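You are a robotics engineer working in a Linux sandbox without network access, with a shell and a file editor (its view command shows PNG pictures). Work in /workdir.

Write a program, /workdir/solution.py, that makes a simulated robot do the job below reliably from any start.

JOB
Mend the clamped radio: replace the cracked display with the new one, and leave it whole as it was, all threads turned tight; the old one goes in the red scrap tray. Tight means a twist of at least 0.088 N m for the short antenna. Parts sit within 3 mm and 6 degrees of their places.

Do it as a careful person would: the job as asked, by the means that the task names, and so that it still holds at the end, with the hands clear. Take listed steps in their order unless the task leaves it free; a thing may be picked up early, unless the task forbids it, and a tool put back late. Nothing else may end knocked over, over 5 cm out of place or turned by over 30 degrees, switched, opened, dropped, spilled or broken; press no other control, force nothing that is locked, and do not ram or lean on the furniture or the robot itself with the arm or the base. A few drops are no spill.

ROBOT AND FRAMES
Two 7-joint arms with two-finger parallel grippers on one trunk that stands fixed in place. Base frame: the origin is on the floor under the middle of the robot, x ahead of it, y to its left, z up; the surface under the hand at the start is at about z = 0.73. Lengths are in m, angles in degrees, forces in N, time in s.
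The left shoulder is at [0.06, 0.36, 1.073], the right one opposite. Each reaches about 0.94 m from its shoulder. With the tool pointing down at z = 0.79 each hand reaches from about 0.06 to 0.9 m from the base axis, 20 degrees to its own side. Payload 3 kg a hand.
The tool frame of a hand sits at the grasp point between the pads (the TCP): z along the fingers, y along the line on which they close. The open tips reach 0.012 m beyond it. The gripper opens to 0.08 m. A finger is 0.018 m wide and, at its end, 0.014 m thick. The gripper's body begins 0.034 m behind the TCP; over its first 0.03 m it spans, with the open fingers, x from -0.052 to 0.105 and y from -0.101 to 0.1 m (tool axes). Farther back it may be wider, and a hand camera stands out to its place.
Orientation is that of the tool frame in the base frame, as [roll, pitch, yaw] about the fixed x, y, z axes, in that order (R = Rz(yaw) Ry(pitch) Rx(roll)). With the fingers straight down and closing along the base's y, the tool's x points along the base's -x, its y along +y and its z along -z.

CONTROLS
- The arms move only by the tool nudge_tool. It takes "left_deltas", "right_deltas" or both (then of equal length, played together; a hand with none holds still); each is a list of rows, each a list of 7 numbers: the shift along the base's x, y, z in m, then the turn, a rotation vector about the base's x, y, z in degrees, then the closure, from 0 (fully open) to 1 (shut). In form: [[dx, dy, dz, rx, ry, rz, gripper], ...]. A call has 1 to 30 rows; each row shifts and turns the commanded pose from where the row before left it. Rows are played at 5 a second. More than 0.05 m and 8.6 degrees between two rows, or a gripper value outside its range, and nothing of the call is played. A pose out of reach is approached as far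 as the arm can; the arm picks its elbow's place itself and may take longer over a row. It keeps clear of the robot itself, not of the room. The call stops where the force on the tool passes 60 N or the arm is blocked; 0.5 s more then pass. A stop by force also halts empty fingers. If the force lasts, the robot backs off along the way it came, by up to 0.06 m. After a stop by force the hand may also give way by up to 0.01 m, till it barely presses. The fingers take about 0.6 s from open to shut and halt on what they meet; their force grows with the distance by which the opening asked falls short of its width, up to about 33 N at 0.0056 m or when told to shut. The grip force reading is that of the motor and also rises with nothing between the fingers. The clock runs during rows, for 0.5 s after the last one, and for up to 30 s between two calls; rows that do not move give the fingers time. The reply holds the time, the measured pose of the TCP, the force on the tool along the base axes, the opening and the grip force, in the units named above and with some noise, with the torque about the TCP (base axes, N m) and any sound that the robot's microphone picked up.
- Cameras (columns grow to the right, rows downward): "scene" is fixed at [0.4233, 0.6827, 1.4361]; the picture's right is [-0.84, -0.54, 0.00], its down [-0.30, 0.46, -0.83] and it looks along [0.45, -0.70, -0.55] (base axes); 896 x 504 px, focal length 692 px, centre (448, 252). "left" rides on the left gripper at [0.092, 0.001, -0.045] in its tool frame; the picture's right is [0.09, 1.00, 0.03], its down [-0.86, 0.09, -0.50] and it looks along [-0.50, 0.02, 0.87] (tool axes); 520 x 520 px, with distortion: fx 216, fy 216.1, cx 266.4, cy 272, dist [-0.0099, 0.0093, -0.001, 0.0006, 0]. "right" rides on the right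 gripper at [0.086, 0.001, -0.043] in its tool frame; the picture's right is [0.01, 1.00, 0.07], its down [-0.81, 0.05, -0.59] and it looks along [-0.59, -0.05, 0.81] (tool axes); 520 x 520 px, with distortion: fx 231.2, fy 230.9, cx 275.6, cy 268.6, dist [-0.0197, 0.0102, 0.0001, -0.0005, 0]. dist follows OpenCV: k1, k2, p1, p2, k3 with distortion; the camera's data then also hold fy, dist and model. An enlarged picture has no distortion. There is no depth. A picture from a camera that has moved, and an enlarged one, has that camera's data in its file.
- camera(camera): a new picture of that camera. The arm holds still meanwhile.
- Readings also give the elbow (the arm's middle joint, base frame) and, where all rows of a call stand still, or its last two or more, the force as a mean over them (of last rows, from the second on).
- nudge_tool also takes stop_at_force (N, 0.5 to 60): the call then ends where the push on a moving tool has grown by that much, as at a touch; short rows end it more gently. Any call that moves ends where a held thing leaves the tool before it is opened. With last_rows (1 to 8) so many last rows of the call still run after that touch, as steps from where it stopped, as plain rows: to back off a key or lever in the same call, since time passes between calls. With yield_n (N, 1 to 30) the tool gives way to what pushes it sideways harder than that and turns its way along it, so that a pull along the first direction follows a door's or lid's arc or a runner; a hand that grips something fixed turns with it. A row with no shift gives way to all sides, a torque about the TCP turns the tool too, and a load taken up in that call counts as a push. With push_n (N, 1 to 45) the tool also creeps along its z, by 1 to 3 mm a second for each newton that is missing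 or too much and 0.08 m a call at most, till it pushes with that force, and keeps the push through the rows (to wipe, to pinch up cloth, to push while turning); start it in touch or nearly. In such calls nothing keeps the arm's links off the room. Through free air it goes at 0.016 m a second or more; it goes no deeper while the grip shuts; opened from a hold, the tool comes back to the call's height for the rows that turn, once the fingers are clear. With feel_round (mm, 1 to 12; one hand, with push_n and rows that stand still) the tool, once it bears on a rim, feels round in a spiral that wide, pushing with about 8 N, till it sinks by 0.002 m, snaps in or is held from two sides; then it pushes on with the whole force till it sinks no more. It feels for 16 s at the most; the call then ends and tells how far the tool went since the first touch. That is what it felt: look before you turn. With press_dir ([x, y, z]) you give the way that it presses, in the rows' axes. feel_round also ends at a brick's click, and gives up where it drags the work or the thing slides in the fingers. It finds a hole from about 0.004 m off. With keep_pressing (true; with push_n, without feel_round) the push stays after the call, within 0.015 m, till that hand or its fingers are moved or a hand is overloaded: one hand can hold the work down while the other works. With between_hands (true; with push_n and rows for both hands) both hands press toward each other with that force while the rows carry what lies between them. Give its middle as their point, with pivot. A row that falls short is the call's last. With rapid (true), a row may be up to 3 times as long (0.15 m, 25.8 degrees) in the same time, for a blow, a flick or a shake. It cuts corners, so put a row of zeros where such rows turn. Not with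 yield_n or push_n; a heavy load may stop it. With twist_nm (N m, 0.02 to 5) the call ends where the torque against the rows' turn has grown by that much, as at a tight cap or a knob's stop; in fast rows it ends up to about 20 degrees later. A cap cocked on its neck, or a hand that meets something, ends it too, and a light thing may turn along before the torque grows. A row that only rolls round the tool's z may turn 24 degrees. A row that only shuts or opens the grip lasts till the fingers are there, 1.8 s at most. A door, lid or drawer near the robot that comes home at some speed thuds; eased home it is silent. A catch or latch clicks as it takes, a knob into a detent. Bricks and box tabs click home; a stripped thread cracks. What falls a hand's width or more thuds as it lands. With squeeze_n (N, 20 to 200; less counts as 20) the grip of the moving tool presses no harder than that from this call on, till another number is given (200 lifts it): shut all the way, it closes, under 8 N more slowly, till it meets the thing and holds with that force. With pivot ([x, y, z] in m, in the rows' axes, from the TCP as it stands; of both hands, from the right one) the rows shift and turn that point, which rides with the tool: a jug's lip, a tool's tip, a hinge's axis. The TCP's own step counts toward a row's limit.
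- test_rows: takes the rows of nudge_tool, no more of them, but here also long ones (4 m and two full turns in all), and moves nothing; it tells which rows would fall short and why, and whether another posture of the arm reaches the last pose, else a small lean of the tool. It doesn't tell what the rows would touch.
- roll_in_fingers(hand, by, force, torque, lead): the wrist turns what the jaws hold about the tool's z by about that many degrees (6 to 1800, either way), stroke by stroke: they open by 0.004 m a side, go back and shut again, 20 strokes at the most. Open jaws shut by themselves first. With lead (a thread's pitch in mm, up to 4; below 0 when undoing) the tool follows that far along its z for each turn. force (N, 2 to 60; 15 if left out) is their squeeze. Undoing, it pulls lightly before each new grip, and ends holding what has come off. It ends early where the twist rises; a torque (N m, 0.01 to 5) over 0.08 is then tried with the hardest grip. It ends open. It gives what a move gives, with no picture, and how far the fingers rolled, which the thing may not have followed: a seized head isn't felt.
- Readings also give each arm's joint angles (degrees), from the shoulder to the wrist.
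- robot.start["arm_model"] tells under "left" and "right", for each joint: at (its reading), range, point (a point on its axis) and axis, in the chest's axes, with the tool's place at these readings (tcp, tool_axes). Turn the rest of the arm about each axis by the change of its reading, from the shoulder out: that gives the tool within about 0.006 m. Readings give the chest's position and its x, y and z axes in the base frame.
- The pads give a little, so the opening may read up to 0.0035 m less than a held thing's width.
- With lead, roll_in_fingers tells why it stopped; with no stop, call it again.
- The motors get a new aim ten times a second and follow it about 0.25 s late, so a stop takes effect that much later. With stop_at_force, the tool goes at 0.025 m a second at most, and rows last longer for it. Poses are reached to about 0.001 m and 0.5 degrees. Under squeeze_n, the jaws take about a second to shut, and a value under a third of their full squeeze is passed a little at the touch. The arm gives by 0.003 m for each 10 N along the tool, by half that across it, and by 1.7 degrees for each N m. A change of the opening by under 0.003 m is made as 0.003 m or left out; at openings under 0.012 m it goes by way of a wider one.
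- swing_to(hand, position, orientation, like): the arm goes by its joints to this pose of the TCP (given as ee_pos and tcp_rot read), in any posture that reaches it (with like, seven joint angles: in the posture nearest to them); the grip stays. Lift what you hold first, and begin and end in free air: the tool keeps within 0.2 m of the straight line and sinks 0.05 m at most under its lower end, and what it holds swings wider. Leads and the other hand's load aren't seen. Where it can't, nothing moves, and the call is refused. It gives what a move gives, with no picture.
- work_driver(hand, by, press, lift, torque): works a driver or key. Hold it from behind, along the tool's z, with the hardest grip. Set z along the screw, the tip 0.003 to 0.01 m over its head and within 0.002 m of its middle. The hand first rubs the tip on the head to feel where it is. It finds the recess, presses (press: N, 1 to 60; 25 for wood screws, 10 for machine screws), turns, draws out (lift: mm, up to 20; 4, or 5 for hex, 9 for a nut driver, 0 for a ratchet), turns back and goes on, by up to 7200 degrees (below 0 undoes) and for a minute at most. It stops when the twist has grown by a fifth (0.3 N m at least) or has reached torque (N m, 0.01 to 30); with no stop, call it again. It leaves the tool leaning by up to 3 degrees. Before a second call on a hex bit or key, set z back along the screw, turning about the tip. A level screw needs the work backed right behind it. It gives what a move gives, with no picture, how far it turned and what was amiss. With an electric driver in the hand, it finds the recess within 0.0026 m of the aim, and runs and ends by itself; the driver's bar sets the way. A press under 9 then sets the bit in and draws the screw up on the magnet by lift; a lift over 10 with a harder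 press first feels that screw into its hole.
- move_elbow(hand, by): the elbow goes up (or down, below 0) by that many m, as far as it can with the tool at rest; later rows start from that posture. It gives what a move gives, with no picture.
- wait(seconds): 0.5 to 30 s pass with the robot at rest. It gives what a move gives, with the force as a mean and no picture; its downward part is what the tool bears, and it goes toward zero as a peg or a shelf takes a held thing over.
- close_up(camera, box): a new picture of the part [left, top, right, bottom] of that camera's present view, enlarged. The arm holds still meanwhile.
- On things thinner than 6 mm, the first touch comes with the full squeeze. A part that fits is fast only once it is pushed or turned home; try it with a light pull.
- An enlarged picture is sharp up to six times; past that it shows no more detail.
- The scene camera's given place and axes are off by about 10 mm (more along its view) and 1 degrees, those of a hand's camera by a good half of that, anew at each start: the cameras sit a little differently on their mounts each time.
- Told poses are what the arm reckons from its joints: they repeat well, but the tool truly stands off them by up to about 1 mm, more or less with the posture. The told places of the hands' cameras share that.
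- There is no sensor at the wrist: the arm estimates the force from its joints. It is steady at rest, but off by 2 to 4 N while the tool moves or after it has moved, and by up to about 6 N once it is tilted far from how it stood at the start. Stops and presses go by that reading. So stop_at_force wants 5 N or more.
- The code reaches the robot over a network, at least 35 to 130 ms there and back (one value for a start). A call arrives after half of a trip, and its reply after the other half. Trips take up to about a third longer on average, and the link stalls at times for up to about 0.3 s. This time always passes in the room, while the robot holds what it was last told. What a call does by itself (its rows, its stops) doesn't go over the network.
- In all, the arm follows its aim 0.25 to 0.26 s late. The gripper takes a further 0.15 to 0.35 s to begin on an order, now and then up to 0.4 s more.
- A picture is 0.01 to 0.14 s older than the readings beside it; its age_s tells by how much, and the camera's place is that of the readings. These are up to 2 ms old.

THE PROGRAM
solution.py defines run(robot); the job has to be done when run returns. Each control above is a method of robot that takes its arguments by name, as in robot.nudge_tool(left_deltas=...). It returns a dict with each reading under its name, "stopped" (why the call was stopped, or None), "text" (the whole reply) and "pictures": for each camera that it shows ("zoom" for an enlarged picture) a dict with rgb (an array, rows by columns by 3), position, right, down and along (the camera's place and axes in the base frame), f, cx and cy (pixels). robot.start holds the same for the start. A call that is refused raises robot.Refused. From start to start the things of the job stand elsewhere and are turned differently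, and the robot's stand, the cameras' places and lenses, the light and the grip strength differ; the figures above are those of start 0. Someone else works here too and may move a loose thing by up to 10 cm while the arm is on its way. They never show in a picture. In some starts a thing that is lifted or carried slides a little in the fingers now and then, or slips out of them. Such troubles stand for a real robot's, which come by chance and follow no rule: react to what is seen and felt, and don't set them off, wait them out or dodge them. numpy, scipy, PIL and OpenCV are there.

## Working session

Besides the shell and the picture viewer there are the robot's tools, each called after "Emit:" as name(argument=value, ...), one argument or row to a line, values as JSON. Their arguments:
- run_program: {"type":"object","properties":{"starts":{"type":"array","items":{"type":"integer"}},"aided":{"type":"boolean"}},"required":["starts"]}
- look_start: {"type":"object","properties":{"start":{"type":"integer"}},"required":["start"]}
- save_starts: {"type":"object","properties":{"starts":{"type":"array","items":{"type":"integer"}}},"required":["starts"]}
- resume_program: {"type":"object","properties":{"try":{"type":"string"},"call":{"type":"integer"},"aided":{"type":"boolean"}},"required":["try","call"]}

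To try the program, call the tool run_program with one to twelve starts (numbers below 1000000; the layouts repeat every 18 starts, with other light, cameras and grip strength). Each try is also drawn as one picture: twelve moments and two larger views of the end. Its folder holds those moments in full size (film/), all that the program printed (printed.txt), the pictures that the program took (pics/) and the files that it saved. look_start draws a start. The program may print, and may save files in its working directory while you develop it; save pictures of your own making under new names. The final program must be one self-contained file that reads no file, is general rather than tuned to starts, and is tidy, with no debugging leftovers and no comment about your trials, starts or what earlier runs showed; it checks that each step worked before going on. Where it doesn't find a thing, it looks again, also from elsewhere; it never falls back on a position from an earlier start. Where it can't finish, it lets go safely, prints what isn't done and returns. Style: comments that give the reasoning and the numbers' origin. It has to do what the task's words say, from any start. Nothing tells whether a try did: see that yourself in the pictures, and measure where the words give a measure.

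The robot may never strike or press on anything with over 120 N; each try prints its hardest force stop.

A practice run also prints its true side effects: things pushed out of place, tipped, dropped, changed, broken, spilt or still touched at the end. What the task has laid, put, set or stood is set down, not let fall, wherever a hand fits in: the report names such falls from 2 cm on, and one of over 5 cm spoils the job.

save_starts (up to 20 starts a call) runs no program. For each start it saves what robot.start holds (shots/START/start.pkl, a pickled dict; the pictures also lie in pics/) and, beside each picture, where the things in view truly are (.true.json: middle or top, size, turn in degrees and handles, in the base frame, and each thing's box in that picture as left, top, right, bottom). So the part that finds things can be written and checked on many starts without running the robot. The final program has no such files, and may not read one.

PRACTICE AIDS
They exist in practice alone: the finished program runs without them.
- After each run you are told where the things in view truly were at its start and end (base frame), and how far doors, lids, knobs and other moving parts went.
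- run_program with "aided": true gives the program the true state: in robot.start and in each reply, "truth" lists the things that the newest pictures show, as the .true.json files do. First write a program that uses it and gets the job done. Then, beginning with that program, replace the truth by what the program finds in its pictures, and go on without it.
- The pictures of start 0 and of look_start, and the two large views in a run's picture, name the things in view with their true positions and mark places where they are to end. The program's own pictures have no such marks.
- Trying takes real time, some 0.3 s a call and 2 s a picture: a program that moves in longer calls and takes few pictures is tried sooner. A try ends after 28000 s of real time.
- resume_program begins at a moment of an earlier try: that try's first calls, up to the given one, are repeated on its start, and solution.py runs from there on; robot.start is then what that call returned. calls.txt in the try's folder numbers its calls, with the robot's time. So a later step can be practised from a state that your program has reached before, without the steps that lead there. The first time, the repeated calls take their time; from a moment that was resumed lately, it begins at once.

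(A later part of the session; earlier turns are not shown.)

```bash
cd /workdir && cat src/c_models.py src/d_table.py src/e_hand.py
```

```text
# ---------------------------------------------------------------------------
# Models. Their measures are in mm, read off enlarged pictures.
# ---------------------------------------------------------------------------

def box(xs, ys, zs):
    return grid(xs, ys, zs) / 1000


def turned(profile, count=24):
    """The corners of a round body about z, from (radius, z) pairs."""
    angles = np.arange(count) * 2 * np.pi / count
    return np.array([(r * np.cos(a), r * np.sin(a), z) for r, z in profile for a in angles]) / 1000


def panel(x, half_width, bottom, top):
    """A rectangle on a part's front (x below 0) or back."""
    corners = [(x, -half_width, bottom), (x, half_width, bottom), (x, half_width, top), (x, -half_width, top)]
    return np.array(corners[::1 if x > 0 else -1]) / 1000


def solid_shape(points, colour):
    shape = Shape()
    shape.solid(points, colour)
    return shape


# A part's frame has its origin in the middle of its foot, x to the back and z up.
# The radio's own frame lies under it on the table.

def housing_shape():
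    shape = solid_shape(box((-19.2, 19.2), (-29, 29), (0, 119)), "dark")
    shape.solid(box((-19.4, 19.4), (-30, 30), (119, 120)), "dark")
    shape.mark(turned([(3.5, 120.9)], 12) + (-0.0116, 0.0087, 0), "red")  # lamp
    shape.mark(panel(-19.4, 11, 108.5, 116.5), "light")  # label
    return shape


def display_shape():
    shape = solid_shape(box((-4.8, 4.8), (-21, 21), (0, 40)), "any")  # mirrors the table
    shape.mark(panel(-5.4, 19, 7.9, 37.6), "green")  # screen
    shape.mark(panel(5.2, 17.1, 6.6, 34.4), "green")  # circuit board
    shape.mark(panel(5.4, 6.8, 2.4, 14.5), "red")  # contact tab
    return shape


def radio_parts():
    """Each part's shape and its place in the radio."""
    antenna = turned([(8.2, 0), (7.8, 16), (6, 82.6), (2.6, 86.3)])
    channel = turned([(7, 0), (7, 18.7), (6.2, 20)])
    volume = turned([(8.9, 0), (8.9, 15.2), (7.8, 17)])
    return {"antenna": (solid_shape(antenna, "dark"), (6.8, 20.2, 155)),
            "volume knob": (solid_shape(volume, "dark"), (6.8, -20.7, 155.6)),
            "channel knob": (solid_shape(channel, "any"), (6.8, -1.8, 155.6)),
            "housing": (housing_shape(), (0, 0, 34)),
            "cracked display": (display_shape(), (-6.8, 0, 104.8))}


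def clamp_shape():
    shape = solid_shape(box((-42, 42), (-56.3, 56.3), (0, 10)), "blue")
    shape.solid(box((-28, 30), (-42, 42), (10, 30)), None)  # jaws
    return shape


def chassis_shape():
    """The room that the clamp and the stripped radio take up."""
    shape = clamp_shape()
    shape.solid(box((-12, 12), (-76, 76), (0, 10)), None)  # lugs
    shape.solid(box((30, 58), (-10, 10), (10, 32)), None)  # screw
    shape.solid(box((-18, 18), (-28, 28), (30, 150)), None)
    shape.solid(box((2, 12), (-25, 25), (150, 166)), None)  # shafts
    return shape


def radio_shape():
    """What shows of the whole radio in its clamp."""
    shape = clamp_shape()
    for name, (part, place) in radio_parts().items():
        if name != "cracked display":
            shape.join(part, pose(np.array(place) / 1000))
    return shape


def tray_shape():
    corners = np.vstack([box((-45, 45), (-45, 45), (0, 22)), box((-40, 40), (-50, 50), (0, 22))])
    return solid_shape(corners, "red")


def leaflet_shape():
    """The leaning sheet; its origin is in the middle of its lower edge."""
    return solid_shape(np.vstack([box([0], (-208, 208), [0]), box([140], (-208, 208), [268])]), "any")


def on_finger(points, gap, sign):
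    """Tool-frame places of points whose y counts outward from a pad's face."""
    return (points + gap / 2 * Y) * (1, sign, 1)


def pad_shape(gap):
    """Four straight edges of each black pad: tip, seam on the side, seam at the heel, heel."""
    ends = np.array([(6.8, 1.6, 11.6), (6.8, 8.0, 11.6), (9.05, 9.38, 6.8), (9.05, 9.38, -5.1),
                     (8.0, 7.98, -5.68), (-6.0, 7.98, -5.68), (-8.57, 7.3, -5.22), (-8.57, 1.7, -5.22)])
    shape = Shape()
    for sign in (-1, 1):
        for edge in on_finger(ends / 1000, gap, sign)[::-sign].reshape(-1, 2, 3):
            shape.mark(edge, "dark", closed=False)
    return shape


def finger_bodies(gap):
    """Convex hulls of each finger's tip and of its slanting shank."""
    tip = box((-9.2, 9.2), (0, 14.5), (-7, 12))
    shank = np.vstack([box((-9.5, 9.5), (7, 17), [-5]), box((-11, 11), (17, 34), [-35])])
    return [on_finger(body, gap, sign) for body in (tip, shank) for sign in (-1, 1)]


def mount_correction(told, shots):
    """How a camera is off its told pose in the tool, from (view, gap) shots of its own pads.

    The pads at two openings are a target of known size right at the TCP.
    """
    shifts = grid(span(0.012, 0.001), span(0.012, 0.001), span(0.024, 0.001)) @ told[:3, :3].T
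    scenes, score = [], 0
    for view, gap in shots:
        view.T, shape = told, pad_shape(gap)
        score = score + score_shifts([view], shape, shape.points, shifts, 0.001)
        scenes.append((view, shape, lambda x, points=shape.points: apply(pose(x[:3], x[3:]), points)))
    x, support = fit(scenes, [*shifts[score.argmax()], 0, 0, 0], [0.005] * 3 + [1.5] * 3,
                     (0.0015, 0.001, 0.0005, 0.0003))
    return inv(told) @ inv(pose(x[:3], x[3:])) @ told, support


# ---------------------------------------------------------------------------
# The table: where it is bare and what stands on it
# ---------------------------------------------------------------------------

def plain_regions(view):
    """Labels for the parts of a picture that edges close in; 0 on the edges."""
    tone = cv2.GaussianBlur(view.channel("any"), (0, 0), 0.8)
    slope = np.linalg.norm(np.gradient(tone, axis=(0, 1)), axis=(0, 3))
    # Soft shadows stay under this slope; the opening shuts small leaks in an edge.
    plain = ndimage.binary_opening((slope < 0.012) & (view.usable > 0), iterations=2)
    labels = ndimage.label(plain)[0]
    return ndimage.maximum_filter(labels, 3).astype(np.float32)


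class Table:
    """A map of the table top within the arms' reach, from views all round."""

    CELL = 0.005
    XS, YS = np.arange(0.2, 1.15, CELL), span(0.65, CELL)

    def __init__(self, views, radio_foot):
        self.cells = grid(self.XS, self.YS, [radio_foot[2]]).reshape(len(self.XS), len(self.YS), 3)
        ring = radio_foot + turned([(100, 0), (130, 0)])
        shows_table, shows_nothing = [], []
        for view in views:
            labels = plain_regions(view)
            areas = np.bincount(labels.astype(int).ravel())
            around = np.bincount(sample(labels, np.round(view.project(ring))).astype(int), minlength=2)
            shows_table.append(np.uint8(labels == 1 + around[1:].argmax()) * around[1:].any())
            shows_nothing.append(np.uint8((labels > 0) & (areas[labels.astype(int)] > 5000)))
        self.bare_in = sum(sample(mask, view.project(self.cells)) for view, mask in zip(views, shows_table))
        self.bare = self.bare_in > 0
        self.top = np.zeros(self.bare.shape, np.uint8)
        patches = ndimage.label(ndimage.binary_opening(self.bare_in > 1, iterations=2))[0]
        largest = patches == 1 + np.bincount(patches.ravel(), minlength=2)[1:].argmax()
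        if not largest.any():
            raise Failed("the table was not seen")
        cv2.fillConvexPoly(self.top, cv2.convexHull(np.argwhere(largest)[:, ::-1].astype(np.int32)), 1)
        self.top = self.top > 0

        # A covered cell may be built over up to where some view looks through to a plain ground.
        self.inner = ndimage.binary_erosion(self.top, iterations=2)
        column = self.cells[::2, ::2][(self.inner & ~self.bare)[::2, ::2]]
        # The next table may be some 4 cm higher.
        rim = ndimage.binary_dilation(self.top, iterations=6) & ~ndimage.binary_dilation(self.top, iterations=2)
        self.clutter = self.cells[::2, ::2][rim[::2, ::2]] + 0.04 * Z
        for _ in range(15):
            column = column + 0.01 * Z
            for view, mask in zip(views, shows_nothing):
                column = column[sample(mask, view.project(column)) == 0]
            self.clutter = np.vstack([self.clutter, column])

    def is_bare(self, points):
        return sample(np.uint8(self.bare), (points - self.cells[0, 0])[..., 1::-1] / self.CELL) > 0

    def suspects(self):
        """Cells on the table that few views show bare: there a thing may stand."""
        covered = self.bare_in < 0.6 * ndimage.maximum_filter(self.bare_in, 15)
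        return self.cells[ndimage.binary_dilation((covered | ~self.bare) & self.inner)]


# ---------------------------------------------------------------------------
# An arm with its gripper and camera
# ---------------------------------------------------------------------------

class Hand:
    # Balls (x, y, z, radius in mm; tool frame) round the gripper's bar, the box on its back,
    # the camera on its stalk and the flange, measured in pictures of the hand.
    BODY = np.vstack([grid([0], span(84, 21), (-58, -95), [26]), grid([-41], span(28, 28), [-70], [24]),
                      [(55, 0, -88, 16), (94, 0, -72, 28), (0, 55, -133, 44)],
                      grid([0], [0], (-135, -180, -235), [52])]) / 1000

    def __init__(self, robot, side):
        self.robot, self.side = robot, side
        model = robot.start["arm_model"][side]
        self.shoulder = np.add(robot.start["chest position"], model["point"][0])
        self.sense = np.sign(-np.dot(model["axis"][6], model["tool_axes"][2]))  # of the last joint
        self.mid_roll = self.sense * np.mean(model["range"][6])
        self.rest = tool_pose(self.shoulder * (0, 1.55, 0) + (0.45, 0, HIGH), tilt=20)
        self.closure = 0.0
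        self.load = None  # the part held
        self.hold = None  # its pose in the tool frame
        self.mount = None  # correction of the camera's told pose
        self.eye = None  # the camera's true pose in the tool frame
        self.lens = None  # a whole view, for its lens data
        self.heard = ""
        self.read(robot.start)
        self.aim = self.T  # the commanded pose, from which rows go on

    def read(self, reply):
        own = {k[len(self.side) + 1:]: v for k, v in reply.items() if k.startswith(self.side)}
        if "ee_pos" in own:
            turn = Rotation.from_euler("xyz", own["tcp_rot"], degrees=True).as_rotvec(degrees=True)
            self.T, self.gap = pose(own["ee_pos"], turn), own["finger_gap"]
            self.joints = own["joint angles"]
            self.roll = self.sense * self.joints[6] - self.mid_roll
            self.force = np.array(own.get("mean force", own["wrist_force"])); self.q = own["joint angles"]  # DEV
        self.heard += reply.get("heard") or ""
        CLOCK[0] = reply.get("time_s", CLOCK[0]); self.text = reply.get("text", "")  # DEV
        if reply.get("heard") or (reply.get("stopped") and "as was asked" not in reply["stopped"]): log("!!", reply.get("heard"), str(reply.get("stopped"))[:90], self.T[:3, 3])  # DEV
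        # Nothing that is handled here is thinner than 9 mm.
        if self.load and (self.gap < 0.005 or "left the tool" in (reply.get("stopped") or "")):
            part, self.load, self.aim = self.load, None, self.T
            raise Lost(part, self)
        return reply

    # -- Moving

    @staticmethod
    def coordinates(T):
        """Place, lean from straight down, and yaw."""
        lean = unit(np.cross(-Z, T[:3, 2])) * np.degrees(np.arccos(min(1, -T[2, 2])))
        return np.array([*T[:3, 3], *lean[:2], heading(-(pose(turn=-lean) @ T)[:3, 0])])

    def way(self, poses, step, degrees):
        """Poses through the given ones, at most step and degrees apart.

        The yaw goes round the way that keeps the last joint within its range.
        """
        out, roll = [poses[0]], self.roll
        for A, B in zip(poses, poses[1:]):
            a = self.coordinates(A)
            d = self.coordinates(B) - a
            d[5] = wrap(d[5])
            if abs(d[5]) > 3 or np.linalg.norm(d[:2]) > 0.02:
                before, roll = roll, self.posture(B[None])[1][0]
                d[5] += 360 * round((roll - before - d[5]) / 360)
            count = max(np.linalg.norm(d[:3]) / step, (np.linalg.norm(d[3:5]) + abs(d[5])) / degrees)
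            out += [pose(c[:3], (*c[3:5], 0)) @ tool_pose((0, 0, 0), c[5])
                    for c in np.linspace(a, a + d, int(count) + 2)[1:]]
        return out

    def rows(self, poses, step=0.04, degrees=8):
        way = self.way([self.aim, *poses], step, degrees)
        return [[*(B - A)[:3, 3], *turn_between(A, B)] for A, B in zip(way, way[1:])]

    def deltas(self, rows):
        return {self.side + "_deltas": [[*map(float, row), float(self.closure)] for row in rows]}

    def play(self, rows, **options):
        """Play any number of rows; tells whether they were stopped."""
        return any(self.read(self.robot.nudge_tool(**self.deltas(rows[n:n + 30]), **options))["stopped"]
                   for n in range(0, len(rows), 30))

    def move(self, *poses):
        stopped, T = self.play(self.rows(poses) + [np.zeros(6)]), poses[-1]
        distance, angle = apart(self.T, T)
        if len(poses) > 1 and abs(self.posture(T[None])[1][0] - self.roll) > 25: log("roll guess", self.posture(T[None])[1].round(), round(self.roll), self.q, T[:3, 3])  # DEV
        if stopped or distance > 0.005 or angle > 3:
            self.aim = self.T
            log("off", distance, angle, self.q, self.force)  # DEV
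            raise Mishap(f"the {self.side} hand did not get where it was sent")
        # Each move ends some 0.3 mm off its aim, at random: trust a reading only by a quarter.
        self.aim = pose((T + (self.T - T) / 4)[:3, 3], turn_between(T, self.T) / 4) @ shifted(T, -T[:3, 3])

    def untwist(self):
        """Left to itself, the elbow wanders out to the side: swing it back over the arm's line."""
        first, second, third, *others = self.joints
        if abs(third) > 25:
            turn = Rotation.from_matrix(self.aim[:3, :3]).as_euler("xyz", degrees=True)
            like = [wrap(first + third), second * float(np.cos(np.radians(third))), 0, *others]
            with contextlib.suppress(self.robot.Refused):
                self.read(self.robot.swing_to(hand=self.side, position=self.aim[:3, 3].tolist(),
                                              orientation=turn.tolist(), like=like))
            log("untwist", [first, second, third], self.joints[:3], apart(self.T, self.aim)[0].round(4))  # DEV

    def go_to_height(self, z, step=0.02, **options):
        """Go straight up or down; tells whether the hand was stopped."""
        rise = z - self.aim[2, 3]
        count = int(abs(rise) / step) + 1
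        stopped = self.play([[0, 0, rise / count, 0, 0, 0]] * count, **options)
        self.aim = at_height(self.aim, self.T[2, 3] if stopped else z)
        return stopped

    def rise(self, by, step=0.02, **options):
        return self.go_to_height(self.T[2, 3] + by, step, **options)

    def lower(self, z, force=6, step=0.002):
        """Go down to z, or until something bears the hand; tells whether something does.

        The force estimate wanders in motion, so only a second stop at one height counts.
        """
        last = np.inf
        for _ in range(8):
            if not self.go_to_height(z, step, stop_at_force=force):
                return False
            if last - self.T[2, 3] < 0.001:
                break
            last = self.T[2, 3]
        return True

    # -- Gripping

    def open(self, gap):
        self.load, self.closure = None, max(0, 1 - gap / 0.08)
        if abs(self.gap - min(gap, 0.08)) > 0.003:
            self.play(np.zeros((2, 6)))

    def close(self, part, grip):
        """Shut the fingers on a part; grip is the tool's pose in the part's frame."""
        self.closure, width = 1.0, part.width(grip)
        self.play(np.zeros((3, 6)), squeeze_n=part.squeeze)
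        log("close", part.name, self.gap, round(width, 4), self.force)  # DEV
        if not width - 0.005 < self.gap < width + 0.003:  # the pads give, and the antenna tapers
            self.open(part.opening(grip))
            raise Lost(part, self)
        self.load, self.hold, part.T, part.done = part, inv(grip), None, False

    # -- Where it can go

    def posture(self, poses):
        """Guess how the arm stands at each of some poses, with its elbow up.

        Returns the ease (1: well within reach, under 0: out of it), the last joint's angle from
        the middle of its range, and points along the forearm. Lengths are the arm model's.
        """
        upper, fore, offset, hand = 0.3266, 0.3928, 0.088, 0.207
        x, z = poses[:, :3, 0], poses[:, :3, 2]
        last = poses[:, :3, 3] - hand * z
        back = unit(self.shoulder - last)
        for _ in range(3):
            line = last + offset * back - self.shoulder
            length, normal = np.sqrt(dot(line, line)), unit(np.cross(Z, line))
            # The forearm's axis passes over the elbow, by 12 degrees as seen from the wrist.
            dip = np.arccos(np.clip((fore ** 2 + length ** 2 - upper ** 2) / (2 * fore * length), -1, 1)) + 0.21
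            forearm = np.cos(dip) * unit(line) + np.sin(dip) * np.cross(normal, unit(line))
            # A nearly straight wrist keeps its hinge level.
            hinge = np.cross(forearm, z) + 0.4 * dot(forearm, z) ** 4 * normal
            back = unit(np.cross(hinge, z))
        roll = wrap(np.degrees(np.arctan2(dot(np.cross(x, back), z), dot(x, back))) - self.mid_roll)
        ease = np.hstack([(upper + fore - 0.006 - length) / 0.03, (length - 0.25) / 0.1,
                          (152 - abs(roll)) / 30, (dot(hinge, normal) + 0.1) / 0.4]).min(1)
        points = [last + offset * back - along * forearm + across * unit(hinge)
                  for along, across in grid((0, 0.07, 0.14, 0.21), span(0.07, 0.07))]
        return np.minimum(ease, 1), roll[:, 0], np.stack(points, 1)

    def room(self, poses, gap, obstacles, level, load=np.zeros((0, 3))):
        """For each pose, how far the arm, the hand and a load's points keep from a tree of obstacles.

        It is negative where the arm or the hand's body comes down to the given level.
        """
        # The fingers do least harm where they touch, so they are taken 7 mm thinner than they are.
        fingers = np.array([(0, 7, 3, 2), (0, 14, -12, 4), (0, 22, -28, 7)]) / 1000 + (0, gap / 2, 0, 0)
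        light = np.vstack([fingers, fingers * (1, -1, 1, 1), np.pad(load, ((0, 0), (0, 1)))])
        balls, forearm = np.vstack([light, self.BODY]), self.posture(poses)[2]
        centres = np.hstack([balls[:, :3] @ poses[:, :3, :3].transpose(0, 2, 1) + poses[:, None, :3, 3], forearm])
        radii = np.append(balls[:, 3], [0.06] * forearm.shape[1])
        room = (obstacles.query(centres, distance_upper_bound=0.09)[0] - radii).min(1)
        lowest = (centres[..., 2] - radii)[:, len(light):].min(1)
        return np.where(lowest > level + 0.002, room, -1)

    def reaches(self, poses):
        reply = self.robot.test_rows(**self.deltas(self.rows(poses, 0.5, 90)))
        if "every row is in reach" not in reply["text"]: log("short:", reply["text"][:150], self.coordinates(poses[-1]))  # DEV
        return "every row is in reach" in reply["text"]

    # -- Seeing

    def calibrate(self):
        """Find out how the camera sits; the black pads need a light ground behind them."""
        for tilt in (20, 40, 0):
            self.move(tool_pose(self.rest[:3, 3], tilt=tilt))
            self.mount = np.eye(4)
            self.lens = self.look()
            self.eye = inv(self.T) @ self.lens.T
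            shots = []
            for gap, groups in ((0.016, [slice(0, 2)]), (0.08, [slice(0, 1), slice(1, 2)])):
                self.open(gap)
                for tips in groups:
                    points = apply(self.T, np.vstack(finger_bodies(gap)[tips]))
                    shots.append((View(self.enlarged(points, 0.015)), self.gap))
            mount, support = mount_correction(self.eye, shots)
            log("mount", self.side, mount[:3, 3] * 1000, round(support, 2))  # DEV
            if support > 0.6:
                self.mount, self.eye = mount, self.eye @ mount
                return
        raise Failed(f"the {self.side} camera does not see its fingers")

    def view(self, picture):
        view = View(picture, self.mount)
        for body in finger_bodies(self.gap):
            view.hide(apply(self.T, body))
        return view

    def look(self):
        return self.view(self.read(self.robot.camera(camera=self.side))["pictures"][self.side])

    def sees(self, point):
        self.lens.T = self.T @ self.eye
        return sample(self.lens.usable, self.lens.project([point]))[0] > 0

    def enlarged(self, points, margin):
        self.lens.T = self.T @ self.eye
        pixels, size = self.lens.project(points), self.lens.size
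        half = np.ptp(pixels, axis=0).max() / 2 + margin * self.lens.scale_at(np.mean(points, 0))
        half = np.clip(half, size.min() / 12, size.min() / 2)  # sharp up to six times
        centre = np.clip((pixels.min(0) + pixels.max(0)) / 2, half, size - half)
        frame = [int(v) for v in (*(centre - half), *(centre + half))]
        return self.read(self.robot.close_up(camera=self.side, box=frame))["pictures"]["zoom"]

    def zoom(self, points, margin=0.01):
        return self.view(self.enlarged(points, margin))

    def check_hold(self):
        """See how the load lies in the fingers; returns the distance and angle by which it has slid.

        Between the pads it can only slide in their plane and swing about the line of closing.
        """
        shape, before = self.load.shape, self.hold
        view = self.zoom(apply(self.T @ before, shape.points))
        view.T, reaches = self.eye, (0.002, 0.001, 0.0005)
        slop = (0.002, 0.0002, 0.002, *((0.1, 0.2, 0) if self.load.round else (0.3, 1, 0.5)))
        keep("hold", (self.load.name, shape.points, before, view))  # DEV
        (_, slid), = search([view], shape, [pose(turn=a * Y) @ before for a in span(24, 3)],
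                            grid(span(0.009, 0.0015), [0], span(0.015, 0.0015)), 0.001)
        support, seen = confirm(view, shape, (before, slid), slop, reaches)
        if self.load.name.endswith("display"):  # its screen's border is far crisper than its outline
            support, seen = best([(support, seen), refine([view], shape.marks_only(), seen, slop, reaches)[:2]])
        log("hold", self.load.name, round(support, 2), (apply(seen, shape.middle) - apply(before, shape.middle)) * 1000, turn_between(before, seen).round(1))  # DEV
        if support > 0.3:
            self.hold = seen
        return apart(self.hold, before)
```

```bash
cd /workdir && cat src/f_bench.py
```

```text
# ---------------------------------------------------------------------------
# The things on the bench
# ---------------------------------------------------------------------------

class Thing:
    """A shape at the pose T, which is None while it is held or lost."""

    def __init__(self, name, shape, T=None):
        self.name, self.shape, self.T = name, shape, T
        # Points all over its surface, for keeping clear of it.
        patches = []
        for index, _ in shape.solids:
            for a, b, c in shape.points[index][ConvexHull(shape.points[index], qhull_options="QJ").simplices]:
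                steps = np.linspace(0, 1, 2 + int(np.ptp([a, b, c], axis=0).max() / 0.01))
                u, v = grid(steps, steps).T
                patches.append((a + np.outer(u, b - a) + np.outer(v, c - a))[u + v < 1.001])
        skin = np.vstack(patches)
        self.skin = skin[np.unique(np.round(skin / 0.005), axis=0, return_index=True)[1]]
        self.felt = False  # whether T is known from setting it down, which is finer than sight

    @property
    def points(self):
        return apply(self.T, self.shape.points)

    @property
    def middle(self):
        return apply(self.T, self.shape.middle)

    def resting(self, T, z):
        """T, raised or lowered until the thing rests at the height z."""
        return shifted(T, (z - apply(T, self.shape.points)[:, 2].min()) * Z)

    def settled(self, T, z):
        """How the thing comes to rest at the height z from T: on the face that is nearest to level."""
        up = max([*T[:3, :3].T, *-T[:3, :3].T], key=lambda axis: axis[2])
        middle = apply(T, self.shape.middle)
        turn = unit(np.cross(up, Z)) * np.degrees(np.arccos(min(1, up[2])))
        return self.resting(pose(middle, turn) @ shifted(T, -middle), z)

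    def turns(self, rough):
        """The ways in which it can rest, centred over the origin."""
        return [pose(turn=yaw * Z) for yaw in range(0, 180, 10)]

    def lookalikes(self, T):
        """The other ways round in which it would take up about the same room as at T."""
        return []


class Part(Thing):
    """A part of the radio: home is its pose there, grip the tool's pose on it for fitting."""

    def __init__(self, name, shape, home, grip, squeeze, parking):
        super().__init__(name, shape, home)
        self.home, self.grip, self.squeeze, self.parking = home, grip, squeeze, parking
        self.round = abs(shape.size[0] - shape.size[1]) < 0.001
        self.done = False  # whether it has been let go where it is to stay

    def turns(self, rough):
        """Roughly, a part looks the same from both ends."""
        faces = [0 * Y, 90 * Y] if self.round else [0 * Y, 90 * Y, 90 * X, -90 * Y, -90 * X, 180 * X]
        turns = [pose(turn=yaw * Z) @ pose(turn=face) for face in faces[:3 if rough else 6]
                 for yaw in range(0, 180 if rough else 360, 10 if self.round else 20)
                 if not self.round or face.any() or not yaw]
        return [self.resting(shifted(T, -apply(T, self.shape.middle)), 0) for T in turns]

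    def lookalikes(self, T):
        size, middle = self.shape.size, self.shape.middle
        turns = ([180 * X, 90 * X, -90 * X, 90 * Y, -90 * Y] if self.round
                 else Rotation.create_group("O").as_rotvec(degrees=True))
        return [self.resting(T @ pose(middle, turn) @ pose(-middle), apply(T, self.shape.points)[:, 2].min())
                for turn in turns if turn.any() and abs(abs(apply(pose(turn=turn), size)) - size).max() < 0.008]

    def on_radio(self):
        return self.T is not None and np.linalg.norm((self.T - self.home)[:3, 3] / (1, 1, 30)) < 0.005

    def width(self, grip):
        return np.ptp(apply(inv(grip), self.shape.points)[:, 1])

    def opening(self, grip):
        return min(0.08, self.width(grip) + 0.016)


class Bench:
    """Knows where things are, and takes the hands there without touching anything."""

    # Place, yaw and tilt of the left hand for views of the table from all sides it can reach.
    STATIONS = [((0.45, 0.25), -15, 0), ((0.72, 0.25), -70, 0), ((0.66, 0.03), -20, -10),
                ((0.5, 0), 0, 0), ((0.47, -0.22), 20, 0)]

    def __init__(self, robot):
        self.left, self.right = Hand(robot, "left"), Hand(robot, "right")
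        self.things = []
        self.radio = None  # the pose of its frame, on the table
        self.level = None  # the table's height
        self.table = None
        self.chassis = None
        self.tours = 0
        self.failures = []  # tool poses at which something went wrong
        self.tray = self.add(Thing("scrap tray", tray_shape()))
        self.tray.skin = self.tray.skin[abs(self.tray.skin[:, :2]).max(1) > 0.042]  # it is hollow

    def add(self, thing):
        self.things.append(thing)
        return thing

    def known(self, *but):
        """Points on all the things whose places are known."""
        return np.vstack([apply(t.T, t.skin) for t in self.things if t.T is not None and t not in but])

    def distance_to_known(self, points):
        return cKDTree(self.known()[:, :2]).query(points[:, :2])[0]

    def in_tray(self, points):
        if self.tray.T is None:
            return np.zeros(points.shape[:-1], bool)
        return abs(apply(inv(self.tray.T), points)[..., :2]).max(-1) < 0.042

    def obstacles(self, *but):
        return cKDTree(np.vstack([self.table.clutter, self.known(*but)]), balanced_tree=False, compact_nodes=False)

    # -- Getting about

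    def engage(self, hand):
        """One hand works at a time, while the other rests at its side."""
        for other in (self.right, self.left):
            if other is not hand and apart(other.T, other.rest)[0] > 0.02:
                self.travel(other, other.rest)
        if hand and hand.mount is None:
            self.travel(hand, hand.rest)
            hand.calibrate()

    def travel(self, hand, T):
        """Go up, across and down to T, no higher than leaves 2 cm of room."""
        load = apply(hand.hold, hand.load.skin) if hand.load else np.zeros((0, 3))
        obstacles = self.table and self.obstacles()

        def cramped(start, end, room):
            way = np.array(hand.way([start, end], 0.012, 8))
            return way[hand.room(way, hand.gap, obstacles, self.level, load) < room] if self.table else []

        ends = [hand.aim, T]
        for z in [*np.arange(min(end[2, 3] for end in ends) if self.table else HIGH, HIGH, 0.02), HIGH]:
            up, across = (at_height(end, max(z, end[2, 3])) for end in ends)
            if not len(cramped(up, across, 0.02)):
                break
        hand.move(up, up, across)  # a move cuts a corner that is given only once
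        hand.untwist()
        tight = cramped(across, T, 0.012)
        if len(tight):
            hand.go_to_height(min(tight[0][2, 3] + 0.012, across[2, 3]))
            if hand.lower(T[2, 3], step=0.005):
                self.failures.append(T)
                raise Mishap(f"something is in the way of the {hand.side} hand")
        if apart(across, T)[0] > 0:
            hand.move(T)

    def tour(self):
        """Stop the left hand at each station; each tour sees things from a little elsewhere."""
        self.engage(self.left)
        aside = 0.02 * (self.tours // 2 % 3) * np.array([-1, 1, 0])
        self.tours += 1
        for place, yaw, tilt in self.STATIONS[::1 if self.tours % 2 else -1]:
            self.travel(self.left, tool_pose(aside + (*place, HIGH), yaw, tilt))
            self.left.open(0.08)
            yield self.left

    def circle(self, radio, z, points, margin):
        """Enlarged views of some points from three sides, with the left hand at z over the radio."""
        views = []
        for yaw in heading(radio[:3, 0]) + np.array([40, -35, -100]):
            T = tool_pose((*radio[:2, 3], z), yaw) @ pose(0.05 * X)
            self.left.move(T) if views else self.travel(self.left, T)
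            self.left.open(0.08)
            views.append(self.left.zoom(points, margin))
        return views

    def survey(self):
        return keep("survey", [hand.look() for hand in self.tour()])  # DEV
        return [hand.look() for hand in self.tour()]

    # -- Finding things

    def find_radio(self):
        """Find the radio, which faces the robot; returns its scale and the survey's views."""
        stretches = 0.04 * np.array([(1, 1, 0), (0, 0, 1)])
        places = grid(np.arange(0.35, 0.95, 0.015), span(0.42, 0.015), TABLE + span(0.1, 0.02))
        for _ in range(3):
            shape, views = radio_shape(), self.survey()
            guesses = search(views, shape, [pose(turn=yaw * Z) for yaw in (-30, 0, 30)], places, 0.011, 5)
            support, T, scale = best(
                refine(views, shape, narrow(views, shape, T, 0.02, level=False),
                       (0.005, 0.005, 0.005, 0, 0, 5), (0.005, 0.003, 0.002), stretches)
                for _, T in guesses)
            log("radio", round(support, 2), T[:3, 3], scale)  # DEV
            if support < 0.4:
                continue
            shape = shape.scaled(scale)
            top = apply(T, shape.size[2] * Z)
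            support, self.radio, rest = refine(self.circle(T, top[2] + 0.04, [top - 0.11 * Z], 0.075), shape, T,
                                               (0.003, 0.003, 0.003, 0, 0, 2), (0.003, 0.0015, 0.001), stretches)
            log("radio", round(support, 2), self.radio[:3, 3], round(heading(self.radio[:3, 0]), 1), scale * rest)  # DEV
            if support > 0.35:
                self.level = self.radio[2, 3]
                return scale * rest, views
        raise Failed("the radio was not found")

    def find_leaflet(self, views):
        shape = leaflet_shape()
        turns = [pose(turn=(heading(self.radio[:3, 0]) + yaw) * Z) for yaw in span(30, 6)]
        # Its lower edge has bare table in front of it and none behind.
        places = self.table.cells[::2, ::2][self.table.top[::2, ::2]]
        strips = box((-25, 10, 50), span(200, 20), [0])
        weights = np.where(strips[:, 0] < 0, 1, -1)
        scores = np.array([self.table.is_bare(places[:, None] + apply(T, strips)) @ weights for T in turns])
        likely = places[scores.max(0) > 0.7 * scores.max()]
        (_, T), = search(views, shape, turns, likely, 0.012)
        support, T, scale = refine(views, shape, narrow(views, shape, T, 0.015), (0.01, 0.01, 0, 0, 0, 5),
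                                   (0.02, 0.01, 0.005, 0.004), 0.1 * np.eye(3))
        log("leaflet", round(support, 2), T[:3, 3], scale)  # DEV
        if support > 0.35:  # else it stays in the table's map, as an unknown thing
            self.add(Thing("leaflet", shape.scaled(scale), T))

    def identify(self, part, views, guess):
        """How well, and in which pose, close views show the part near a guess."""
        if len(views) < 2:
            return 0, guess

        def judge(T):
            _, T, _ = refine(views, part.shape, T, (0.002, 0.002, 0, 0, 0, 5), (0.002, 0.0015))
            # The views disagree by a millimetre or so, which each is allowed to make up for.
            slop = (0.001, 0.001, 0, 0, 0, 1)
            return np.mean([refine([view], part.shape, T, slop, (0.002, 0.001))[0] for view in views]), T

        near = (*apply(guess, part.shape.middle)[:2], self.level) + grid(*[span(0.018, 0.003)] * 2, [0])
        near[self.in_tray(near), 2] += TRAY_FLOOR
        (_, T), = search(views, part.shape, part.turns(rough=False), near, 0.002)
        support, T = judge(narrow(views, part.shape, T, 0.004))
        if support > 0.3:
            log("  ways", np.array([support] + [judge(A)[0] for A in part.lookalikes(T)]).round(2))  # DEV
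            support, T = best([(support, T), *map(judge, part.lookalikes(T))])
        log("  candidate", part.name, round(support, 2), len(views), T[:3, 3], T[:3, 2], round(heading(T[:3, 1]) - 90))  # DEV
        return support, T

    def guesses(self, thing, views, near, earlier, count):
        """Poses at which whole views suggest the thing.

        First come those that match best, lie near a point, cover the table (above all
        where it was bare earlier) and stand apart from the edges of known things.
        """
        places = self.table.suspects()
        places = places[self.distance_to_known(places) > 0.006]
        covered = ~self.table.is_bare(places) & ~self.in_tray(places)
        bonus = (0.2 * covered + 0.2 * (covered & earlier.is_bare(places))
                 + 15 * np.minimum(self.distance_to_known(places), 0.022)
                 - 0.6 * np.linalg.norm((places - near)[:, :2], axis=1))
        return [T for _, T in search(views, thing.shape, thing.turns(rough=True), places, 0.004, count, bonus)]

    def locate(self, thing, near, views=None):
        """Search the whole table for a thing, and bring the map of the table up to date."""
        thing.T, thing.felt, earlier = None, False, self.table
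        for count in (5, 8, 12):
            views = views or self.survey()
            self.table = Table(views, (*self.radio[:2, 3], self.level))
            guesses = self.guesses(thing, views, near, earlier, count)
            if isinstance(thing, Part):
                support, T = self.inspect(thing, guesses)
            else:
                support, T, scale = best(refine(views, thing.shape, T, (0.005, 0.005, 0, 0, 0, 8),
                                                (0.008, 0.004), 0.06 * np.eye(3)[:2]) for T in guesses)
            log("locate", thing.name, round(support, 2), T[:3, 3])  # DEV
            if support > 0.45:
                thing.T = T
                # Contact shadows make known things look 2 cm wider in the map.
                clutter = self.table.clutter
                self.table.clutter = clutter[(self.distance_to_known(clutter) > 0.025) & ~self.in_tray(clutter)]
                return
            views = None
        raise Failed(f"the {thing.name} was not found")

    def inspect(self, part, guesses):
        """Parts are too small for whole views: enlarge each guess from several stations."""
        close = [[] for _ in guesses]
        for hand in self.tour():
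            for T, views in zip(guesses, close):
                point = apply(T, part.shape.middle)
                sight = np.linspace(point, (hand.T @ hand.eye)[:3, 3], 50)[3:]
                if hand.sees(point) and cKDTree(self.known()).query(sight)[0].min() > 0.012:
                    views.append(hand.zoom([point], part.shape.size.max() / 2 + 0.025))
        keep("inspect", (part.name, part.shape.points, guesses, close, self.level))  # DEV
        return best(self.identify(part, views, T) for T, views in zip(guesses, close))

    def find_on_seat(self, part):
        """Tell whether a part sits at its place in the radio, or is caught over it."""
        self.engage(self.left)
        self.left.go_to_height(self.level + 0.32)  # over a housing that stands on the shafts
        rises = grid([0], [0], np.arange(0, self.clear_height(part), 0.0015))
        points = apply(part.home, part.shape.points)
        views = self.circle(self.radio, self.level + 0.32, np.vstack([points, points + rises[-1]]), 0.01)
        keep("seat", (part.name, part.shape.points, part.home, rises, views))  # DEV
        (_, T), = search(views, part.shape, [part.home], rises, 0.0015)
        support, T, _ = refine(views, part.shape, T, (0.002, 0.002, 0.002, 2, 2, 0), (0.003, 0.0015, 0.001))
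        log("seat", part.name, round(support, 2), (T - part.home)[:3, 3] * 1000)  # DEV
        if support > 0.45:
            part.T = part.home if apart(T, part.home)[0] < 0.003 else at_height(part.home, T[2, 3])
        return support > 0.45

    def clear_height(self, part):
        """How far over its place a part's foot is 5 mm clear of the shafts' ends."""
        return self.chassis.points[:, 2].max() + 0.005 - part.home[2, 3]

    def recheck(self, hand, thing):
        """Look once more from close by: the thing is lost unless it is seen about where expected."""
        view = hand.zoom(thing.points, 0.012)
        if hand.load:
            view.hide(apply(hand.T @ hand.hold, hand.load.shape.points))
        keep("still", (thing.name, thing.shape.points, thing.T, view))  # DEV
        small = isinstance(thing, Part)
        spin = 0 if small and thing.round and thing.T[2, 2] ** 2 > 0.5 else 3
        (_, moved), = search([view], thing.shape, [thing.T], grid(*[span(0.008, 0.002)] * 2, [0]), 0.002)
        support, T = confirm(view, thing.shape, (thing.T, moved), (0.002, 0.002, 0, 0, 0, spin),
                             (0.003, 0.0015, 0.001) if small else (0.01, 0.008))
        log("still", thing.name, round(support, 2), (T - thing.T)[:3, 3] * 1000, round(apart(T, thing.T)[1], 1))  # DEV
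        if support < 0.38:
            raise Lost(thing, hand)
        if not thing.felt or apart(T, thing.T)[0] > 0.003:
            thing.T = T
```

```bash
cd /workdir && cat src/g_handling.py
```

```text
# ---------------------------------------------------------------------------
# Picking parts up from the table and setting them down
# ---------------------------------------------------------------------------

class Handling(Bench):
    """Chooses among many poses by their cost: 0 is ideal, a few are fair, infinity is impossible."""

    def cost(self, hand, poses, gap, obstacles):
        """The hand wants 25 mm of room; under 7 mm the pictures don't vouch for it."""
        ease = hand.posture(poses)[0]
        room = np.zeros(len(poses))
        room[ease > 0] = hand.room(poses[ease > 0], gap, obstacles, self.level)
        tilt = np.arccos(np.minimum(-poses[:, 2, 2], 1))
        costs = np.interp(room, (0, 0.007, 0.025), (6, 1.5, 0)) + 0.5 * (1 - ease) + tilt
        for T in self.failures:
            costs += 3 * (abs(poses - T)[:, :2] < (0.15, 0.15, 0.15, 0.015)).all((1, 2))
        return np.where(room > 0, costs, np.inf)

    @staticmethod
    def cheapest(hand, poses, costs, after=()):
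        """The cheapest (cost, pose) that the arm can come down on, after some other poses."""
        for k in np.argsort(costs)[:6]:
            way = [shifted(T, up * Z) for T in (*after, poses[k]) for up in (0.1, 0, 0.1)]
            if costs[k] < np.inf and hand.reaches(way):
                return costs[k], poses[k]
        return np.inf, None

    def spots(self, wish, size):
        """Free places on the table for a thing, near a point in the radio's frame, and their costs."""
        cells = self.table.cells[::2, ::2][self.table.inner[::2, ::2]]
        room = cKDTree(self.obstacles().data[:, :2]).query(cells[:, :2])[0] - size[1] / 2
        costs = 30 * np.maximum(0.06 - room, 0) + 4 * np.linalg.norm(cells - apply(self.radio, wish), axis=1)
        if size[2] > 0.06:  # it would be in the way of the gripper's bar at work near these two
            for thing in self.things:
                if thing.name in ("scrap tray", "new display") and thing.T is not None:
                    costs += 12 * np.maximum(0.22 - np.linalg.norm(cells - thing.middle, axis=1), 0)
        left, chosen = np.where(room > 0.02, costs, np.inf), []
        while len(chosen) < 14 and left.min() < np.inf:
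            chosen.append(left.argmin())
            left[np.linalg.norm(cells - cells[chosen[-1]], axis=1) < 0.045] = np.inf
        return cells[chosen], costs[chosen] - costs.min()

    @staticmethod
    def stances(part, hold):
        """The ways to set a held part down at the origin, by tilting the tool: (cost, tool, part at rest).

        A part that leans by well under its tipping angle, and so sinks little, settles on that face.
        """
        for tilt in range(-90, 46, 5):
            held = tool_pose((0, 0, 0), 0, tilt) @ hold
            held = part.resting(shifted(held, -apply(held, part.shape.middle)), 0)
            rest = part.settled(held, 0)
            length, _, height = np.ptp(apply(rest, part.shape.points), axis=0)
            lean, tipping = apart(held, rest)[1], np.degrees(np.arctan(length / height))
            if lean < 3:
                yield 0, rest @ inv(hold), rest
            elif lean < 0.6 * tipping and length * np.radians(lean) < 0.015:
                yield 1 + 3 * lean / tipping, held @ inv(hold), rest

    @staticmethod
    def frames(spots):
        """Each spot at every yaw, and the costs to go with them."""
        places, costs = spots
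        yaws = range(0, 360, 15)
        return np.array([pose(place, yaw * Z) for place in places for yaw in yaws]), np.repeat(costs, len(yaws))

    def feel_table(self):
        """Touch a free spot with the shut fingertips; returns its height."""
        hand = self.left
        frames, costs = self.frames(self.spots((-0.13, 0.15, 0), (0.06, 0.06, 0)))
        poses = frames @ tool_pose(TIPS * Z)
        for _ in range(3):
            _, T = self.cheapest(hand, poses, costs + self.cost(hand, poses, 0, self.obstacles()))
            if T is None:
                break
            hand.open(0)
            self.travel(hand, shifted(T, 0.025 * Z))
            if hand.lower(T[2, 3] - 0.015, step=0.003) and hand.T[2, 3] < T[2, 3] + 0.005:
                return hand.T[2, 3] - TIPS
            costs[np.linalg.norm((poses - T)[:, :2, 3], axis=1) < 0.05] = np.inf
        raise Failed("the table was not felt where it was seen")

    def plan(self, part, takes, spots, drawback):
        """The cheapest way to leave a part at one of the spots: (cost, hand, pose to take it, pose to leave it).

        takes lists (cost, hand, tool pose), with None for the pose if the part is already held.
        drawback gives a further cost for each pose in which the part would be left.
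        """
        options = []
        for cost, hand, T in takes:
            for lean_cost, tool, rest in self.stances(part, hand.hold if T is None else inv(T) @ part.T):
                # Upright is best and upside down worst; the left hand is the one that fits parts.
                fixed = cost + lean_cost + 8 * (1 - rest[2, 2]) + 0.5 * (hand is self.right)
                options.append((fixed + np.arccos(min(-tool[2, 2], 1)), fixed, hand, T, tool, rest))
        (frames, spot_costs), obstacles = self.frames(spots), self.obstacles(part)
        plan = (np.inf, None, None, None)
        for least, fixed, hand, T, tool, rest in sorted(options, key=lambda option: option[0]):
            if least > plan[0] - 1:
                break
            poses = frames @ tool
            costs = (fixed + spot_costs + abs(hand.posture(poses)[1]) / 1000
                     + self.cost(hand, poses, part.opening(inv(rest) @ tool), obstacles))
            if drawback:
                costs[costs < plan[0]] += drawback(frames[costs < plan[0]] @ rest)
            cost, end = self.cheapest(hand, poses, np.where(costs < plan[0], costs, np.inf), [] if T is None else [T])
            if end is not None:
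                plan = (cost, hand, T, end)
        log("plan", part.name, len(options), round(plan[0], 1))  # DEV
        return plan

    def put_down(self, hand, spots, drawback=None):
        """Set the load down at one of the spots; tells whether the hand can."""
        part, into_tray = hand.load, self.in_tray(spots[0]).any()
        for _ in range(4):
            *_, T = self.plan(part, [(0, hand, None)], spots, drawback)
            if T is None:
                return False
            log("placing", part.name, hand.side, T[:3, 3], hand.coordinates(T)[3:].round())  # DEV
            self.travel(hand, shifted(T, 0.035 * Z))
            distance, angle = hand.check_hold()
            if distance < 0.005 and angle < 3:
                break
        if into_tray:
            self.recheck(hand, self.tray)
        floor = self.level + TRAY_FLOOR * into_tray
        borne = hand.lower(T[2, 3] - 0.015, step=0.003)
        left_at = hand.T @ hand.hold
        log("set down", part.name, round((apply(left_at, part.shape.points)[:, 2].min() - floor) * 1000, 1))  # DEV
        if not borne or apply(left_at, part.shape.points)[:, 2].min() > floor + 0.008:
            self.table.clutter = np.vstack([self.table.clutter, apply(part.resting(left_at, floor), part.skin)])
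            raise Lost(self.tray, hand) if into_tray else Mishap(f"the place for the {part.name} is not free")
        hand.open(part.opening(inv(hand.hold)))
        part.T, part.done = part.settled(left_at, floor), into_tray
        part.felt = apart(part.T, left_at)[1] < 3
        hand.move(self.over(part, hand.aim))
        self.recheck(hand, part)
        return True

    def park(self, hand):
        """Set the load down on the table: tall parts to the left, others where both hands reach."""
        if not self.put_down(hand, self.spots(hand.load.parking, hand.load.shape.size)):
            raise Failed(f"there is no room to set the {hand.load.name} down")

    @staticmethod
    def over(part, T):
        """T, raised until the fingertips are 2 cm over the part."""
        return at_height(T, part.points[:, 2].max() + 0.032)

    def grasp(self, hand, part, grip):
        """From over a part, bring the open fingers down on both sides of it and shut them."""
        T = part.T @ grip
        hand.open(part.opening(grip))
        hand.move(self.over(part, T))
        if hand.lower(T[2, 3], step=0.004):
            if hand.T[2, 3] > T[2, 3] + 0.006:  # else a finger has met a low neighbour, and the grip will do
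                raise Lost(part, hand)
            hand.rise(0.001)
        hand.close(part, inv(part.T) @ at_height(T, hand.T[2, 3]))

    def pick(self, hand, part, T):
        grip = inv(part.T) @ T
        log("pick", part.name, hand.side, T[:3, 3], hand.coordinates(T)[3:].round())  # DEV
        self.engage(hand)
        self.travel(hand, self.over(part, T))
        try:
            self.recheck(hand, part)
            self.grasp(hand, part, grip)
        except Lost:
            self.failures.append(T)
            raise
        hand.rise(0.02, 0.007)

    def grips(self, hand, part):
        """The (cost, tool pose) pairs that take a resting part across its width or depth."""
        if part.round and abs(part.T[2, 2]) > 0.9:
            yaws = range(0, 360, 30)
        else:
            yaws = [heading(axis) + turn for axis in part.T[:3, :2].T if abs(axis[2]) < 0.3 for turn in (-90, 90)]
        # The fingertips stay 3 mm over the table, the gripper's bar 1 cm over the part.
        floor = max(part.points[:, 2].max() - 0.022, part.points[:, 2].min() + 0.015)
        places = [apply(part.T, along * Z) for along in (part.grip[2, 3], part.shape.middle[2])]
        obstacles, itself = self.obstacles(part), cKDTree(apply(part.T, part.skin))
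        for yaw in yaws:
            poses = np.array([tool_pose((*place[:2], max(place[2], floor)), yaw, tilt)
                              for place in places for tilt in range(-60, 31, 10)])
            costs = self.cost(hand, poses, part.opening(inv(part.T) @ poses[0]), obstacles)
            fine = (costs < np.inf) & (hand.room(poses, 0.2, itself, self.level) > 0.002)  # fingers aside
            yield from zip(costs[fine], poses[fine])

    def carry(self, part, spots, drawback=None):
        """Move a resting part to one of the spots with whichever hand does it best; tells whether one can."""
        self.engage(None)
        keep("bench", self.frozen())  # DEV
        takes = [(cost, hand, T) for hand in (self.left, self.right) for cost, T in self.grips(hand, part)]
        _, hand, T, _ = self.plan(part, takes, spots, drawback)
        if hand is None:
            return False
        self.pick(hand, part, T)
        if not self.put_down(hand, spots, drawback):
            raise Mishap(f"the {part.name} has turned in the fingers")
        return True

    def frozen(self):  # DEV
        hands = {k: {a: b for a, b in vars(v).items() if a not in ("robot", "lens", "load")} for k, v in vars(self).items() if isinstance(v, Hand)}  # DEV
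        things = [(type(t).__name__, {**vars(t), "shape": vars(t.shape)}) for t in self.things]  # DEV
        return {"hands": hands, "things": things, "table": vars(self.table), "radio": self.radio, "level": self.level}  # DEV
    # DEV
    def fetch(self, part):
        """Get a part into the left hand, held as for fitting.

        One that lies, is out of reach or is badly turned is first stood up in a free place.
        """
        hand, gap = self.left, part.opening(part.grip)

        def drawback(rests):
            if part.round:
                return 0
            return np.minimum(self.cost(hand, rests @ part.grip, gap, self.obstacles(part)), 4) * (rests[:, 2, 2] > 0.9)

        for _ in range(5):
            self.engage(hand)
            if part.T[2, 2] > 0.9:
                poses = np.array([part.T @ pose(turn=yaw * Z) @ part.grip
                                  for yaw in range(0, 360, 15 if part.round else 360)])
                costs = self.cost(hand, poses, gap, self.obstacles(part))
                costs[1:] += 0.5  # taken as it was set down, it lies in the fingers as it did
                cost, T = self.cheapest(hand, poses, costs)
                if cost < 4:
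                    part.T = T @ inv(part.grip)
                    return self.pick(hand, part, T)
            if not self.carry(part, self.spots(part.parking, part.shape.size), drawback):
                break
        raise Failed(f"no hand can take the {part.name} as it lies")
```

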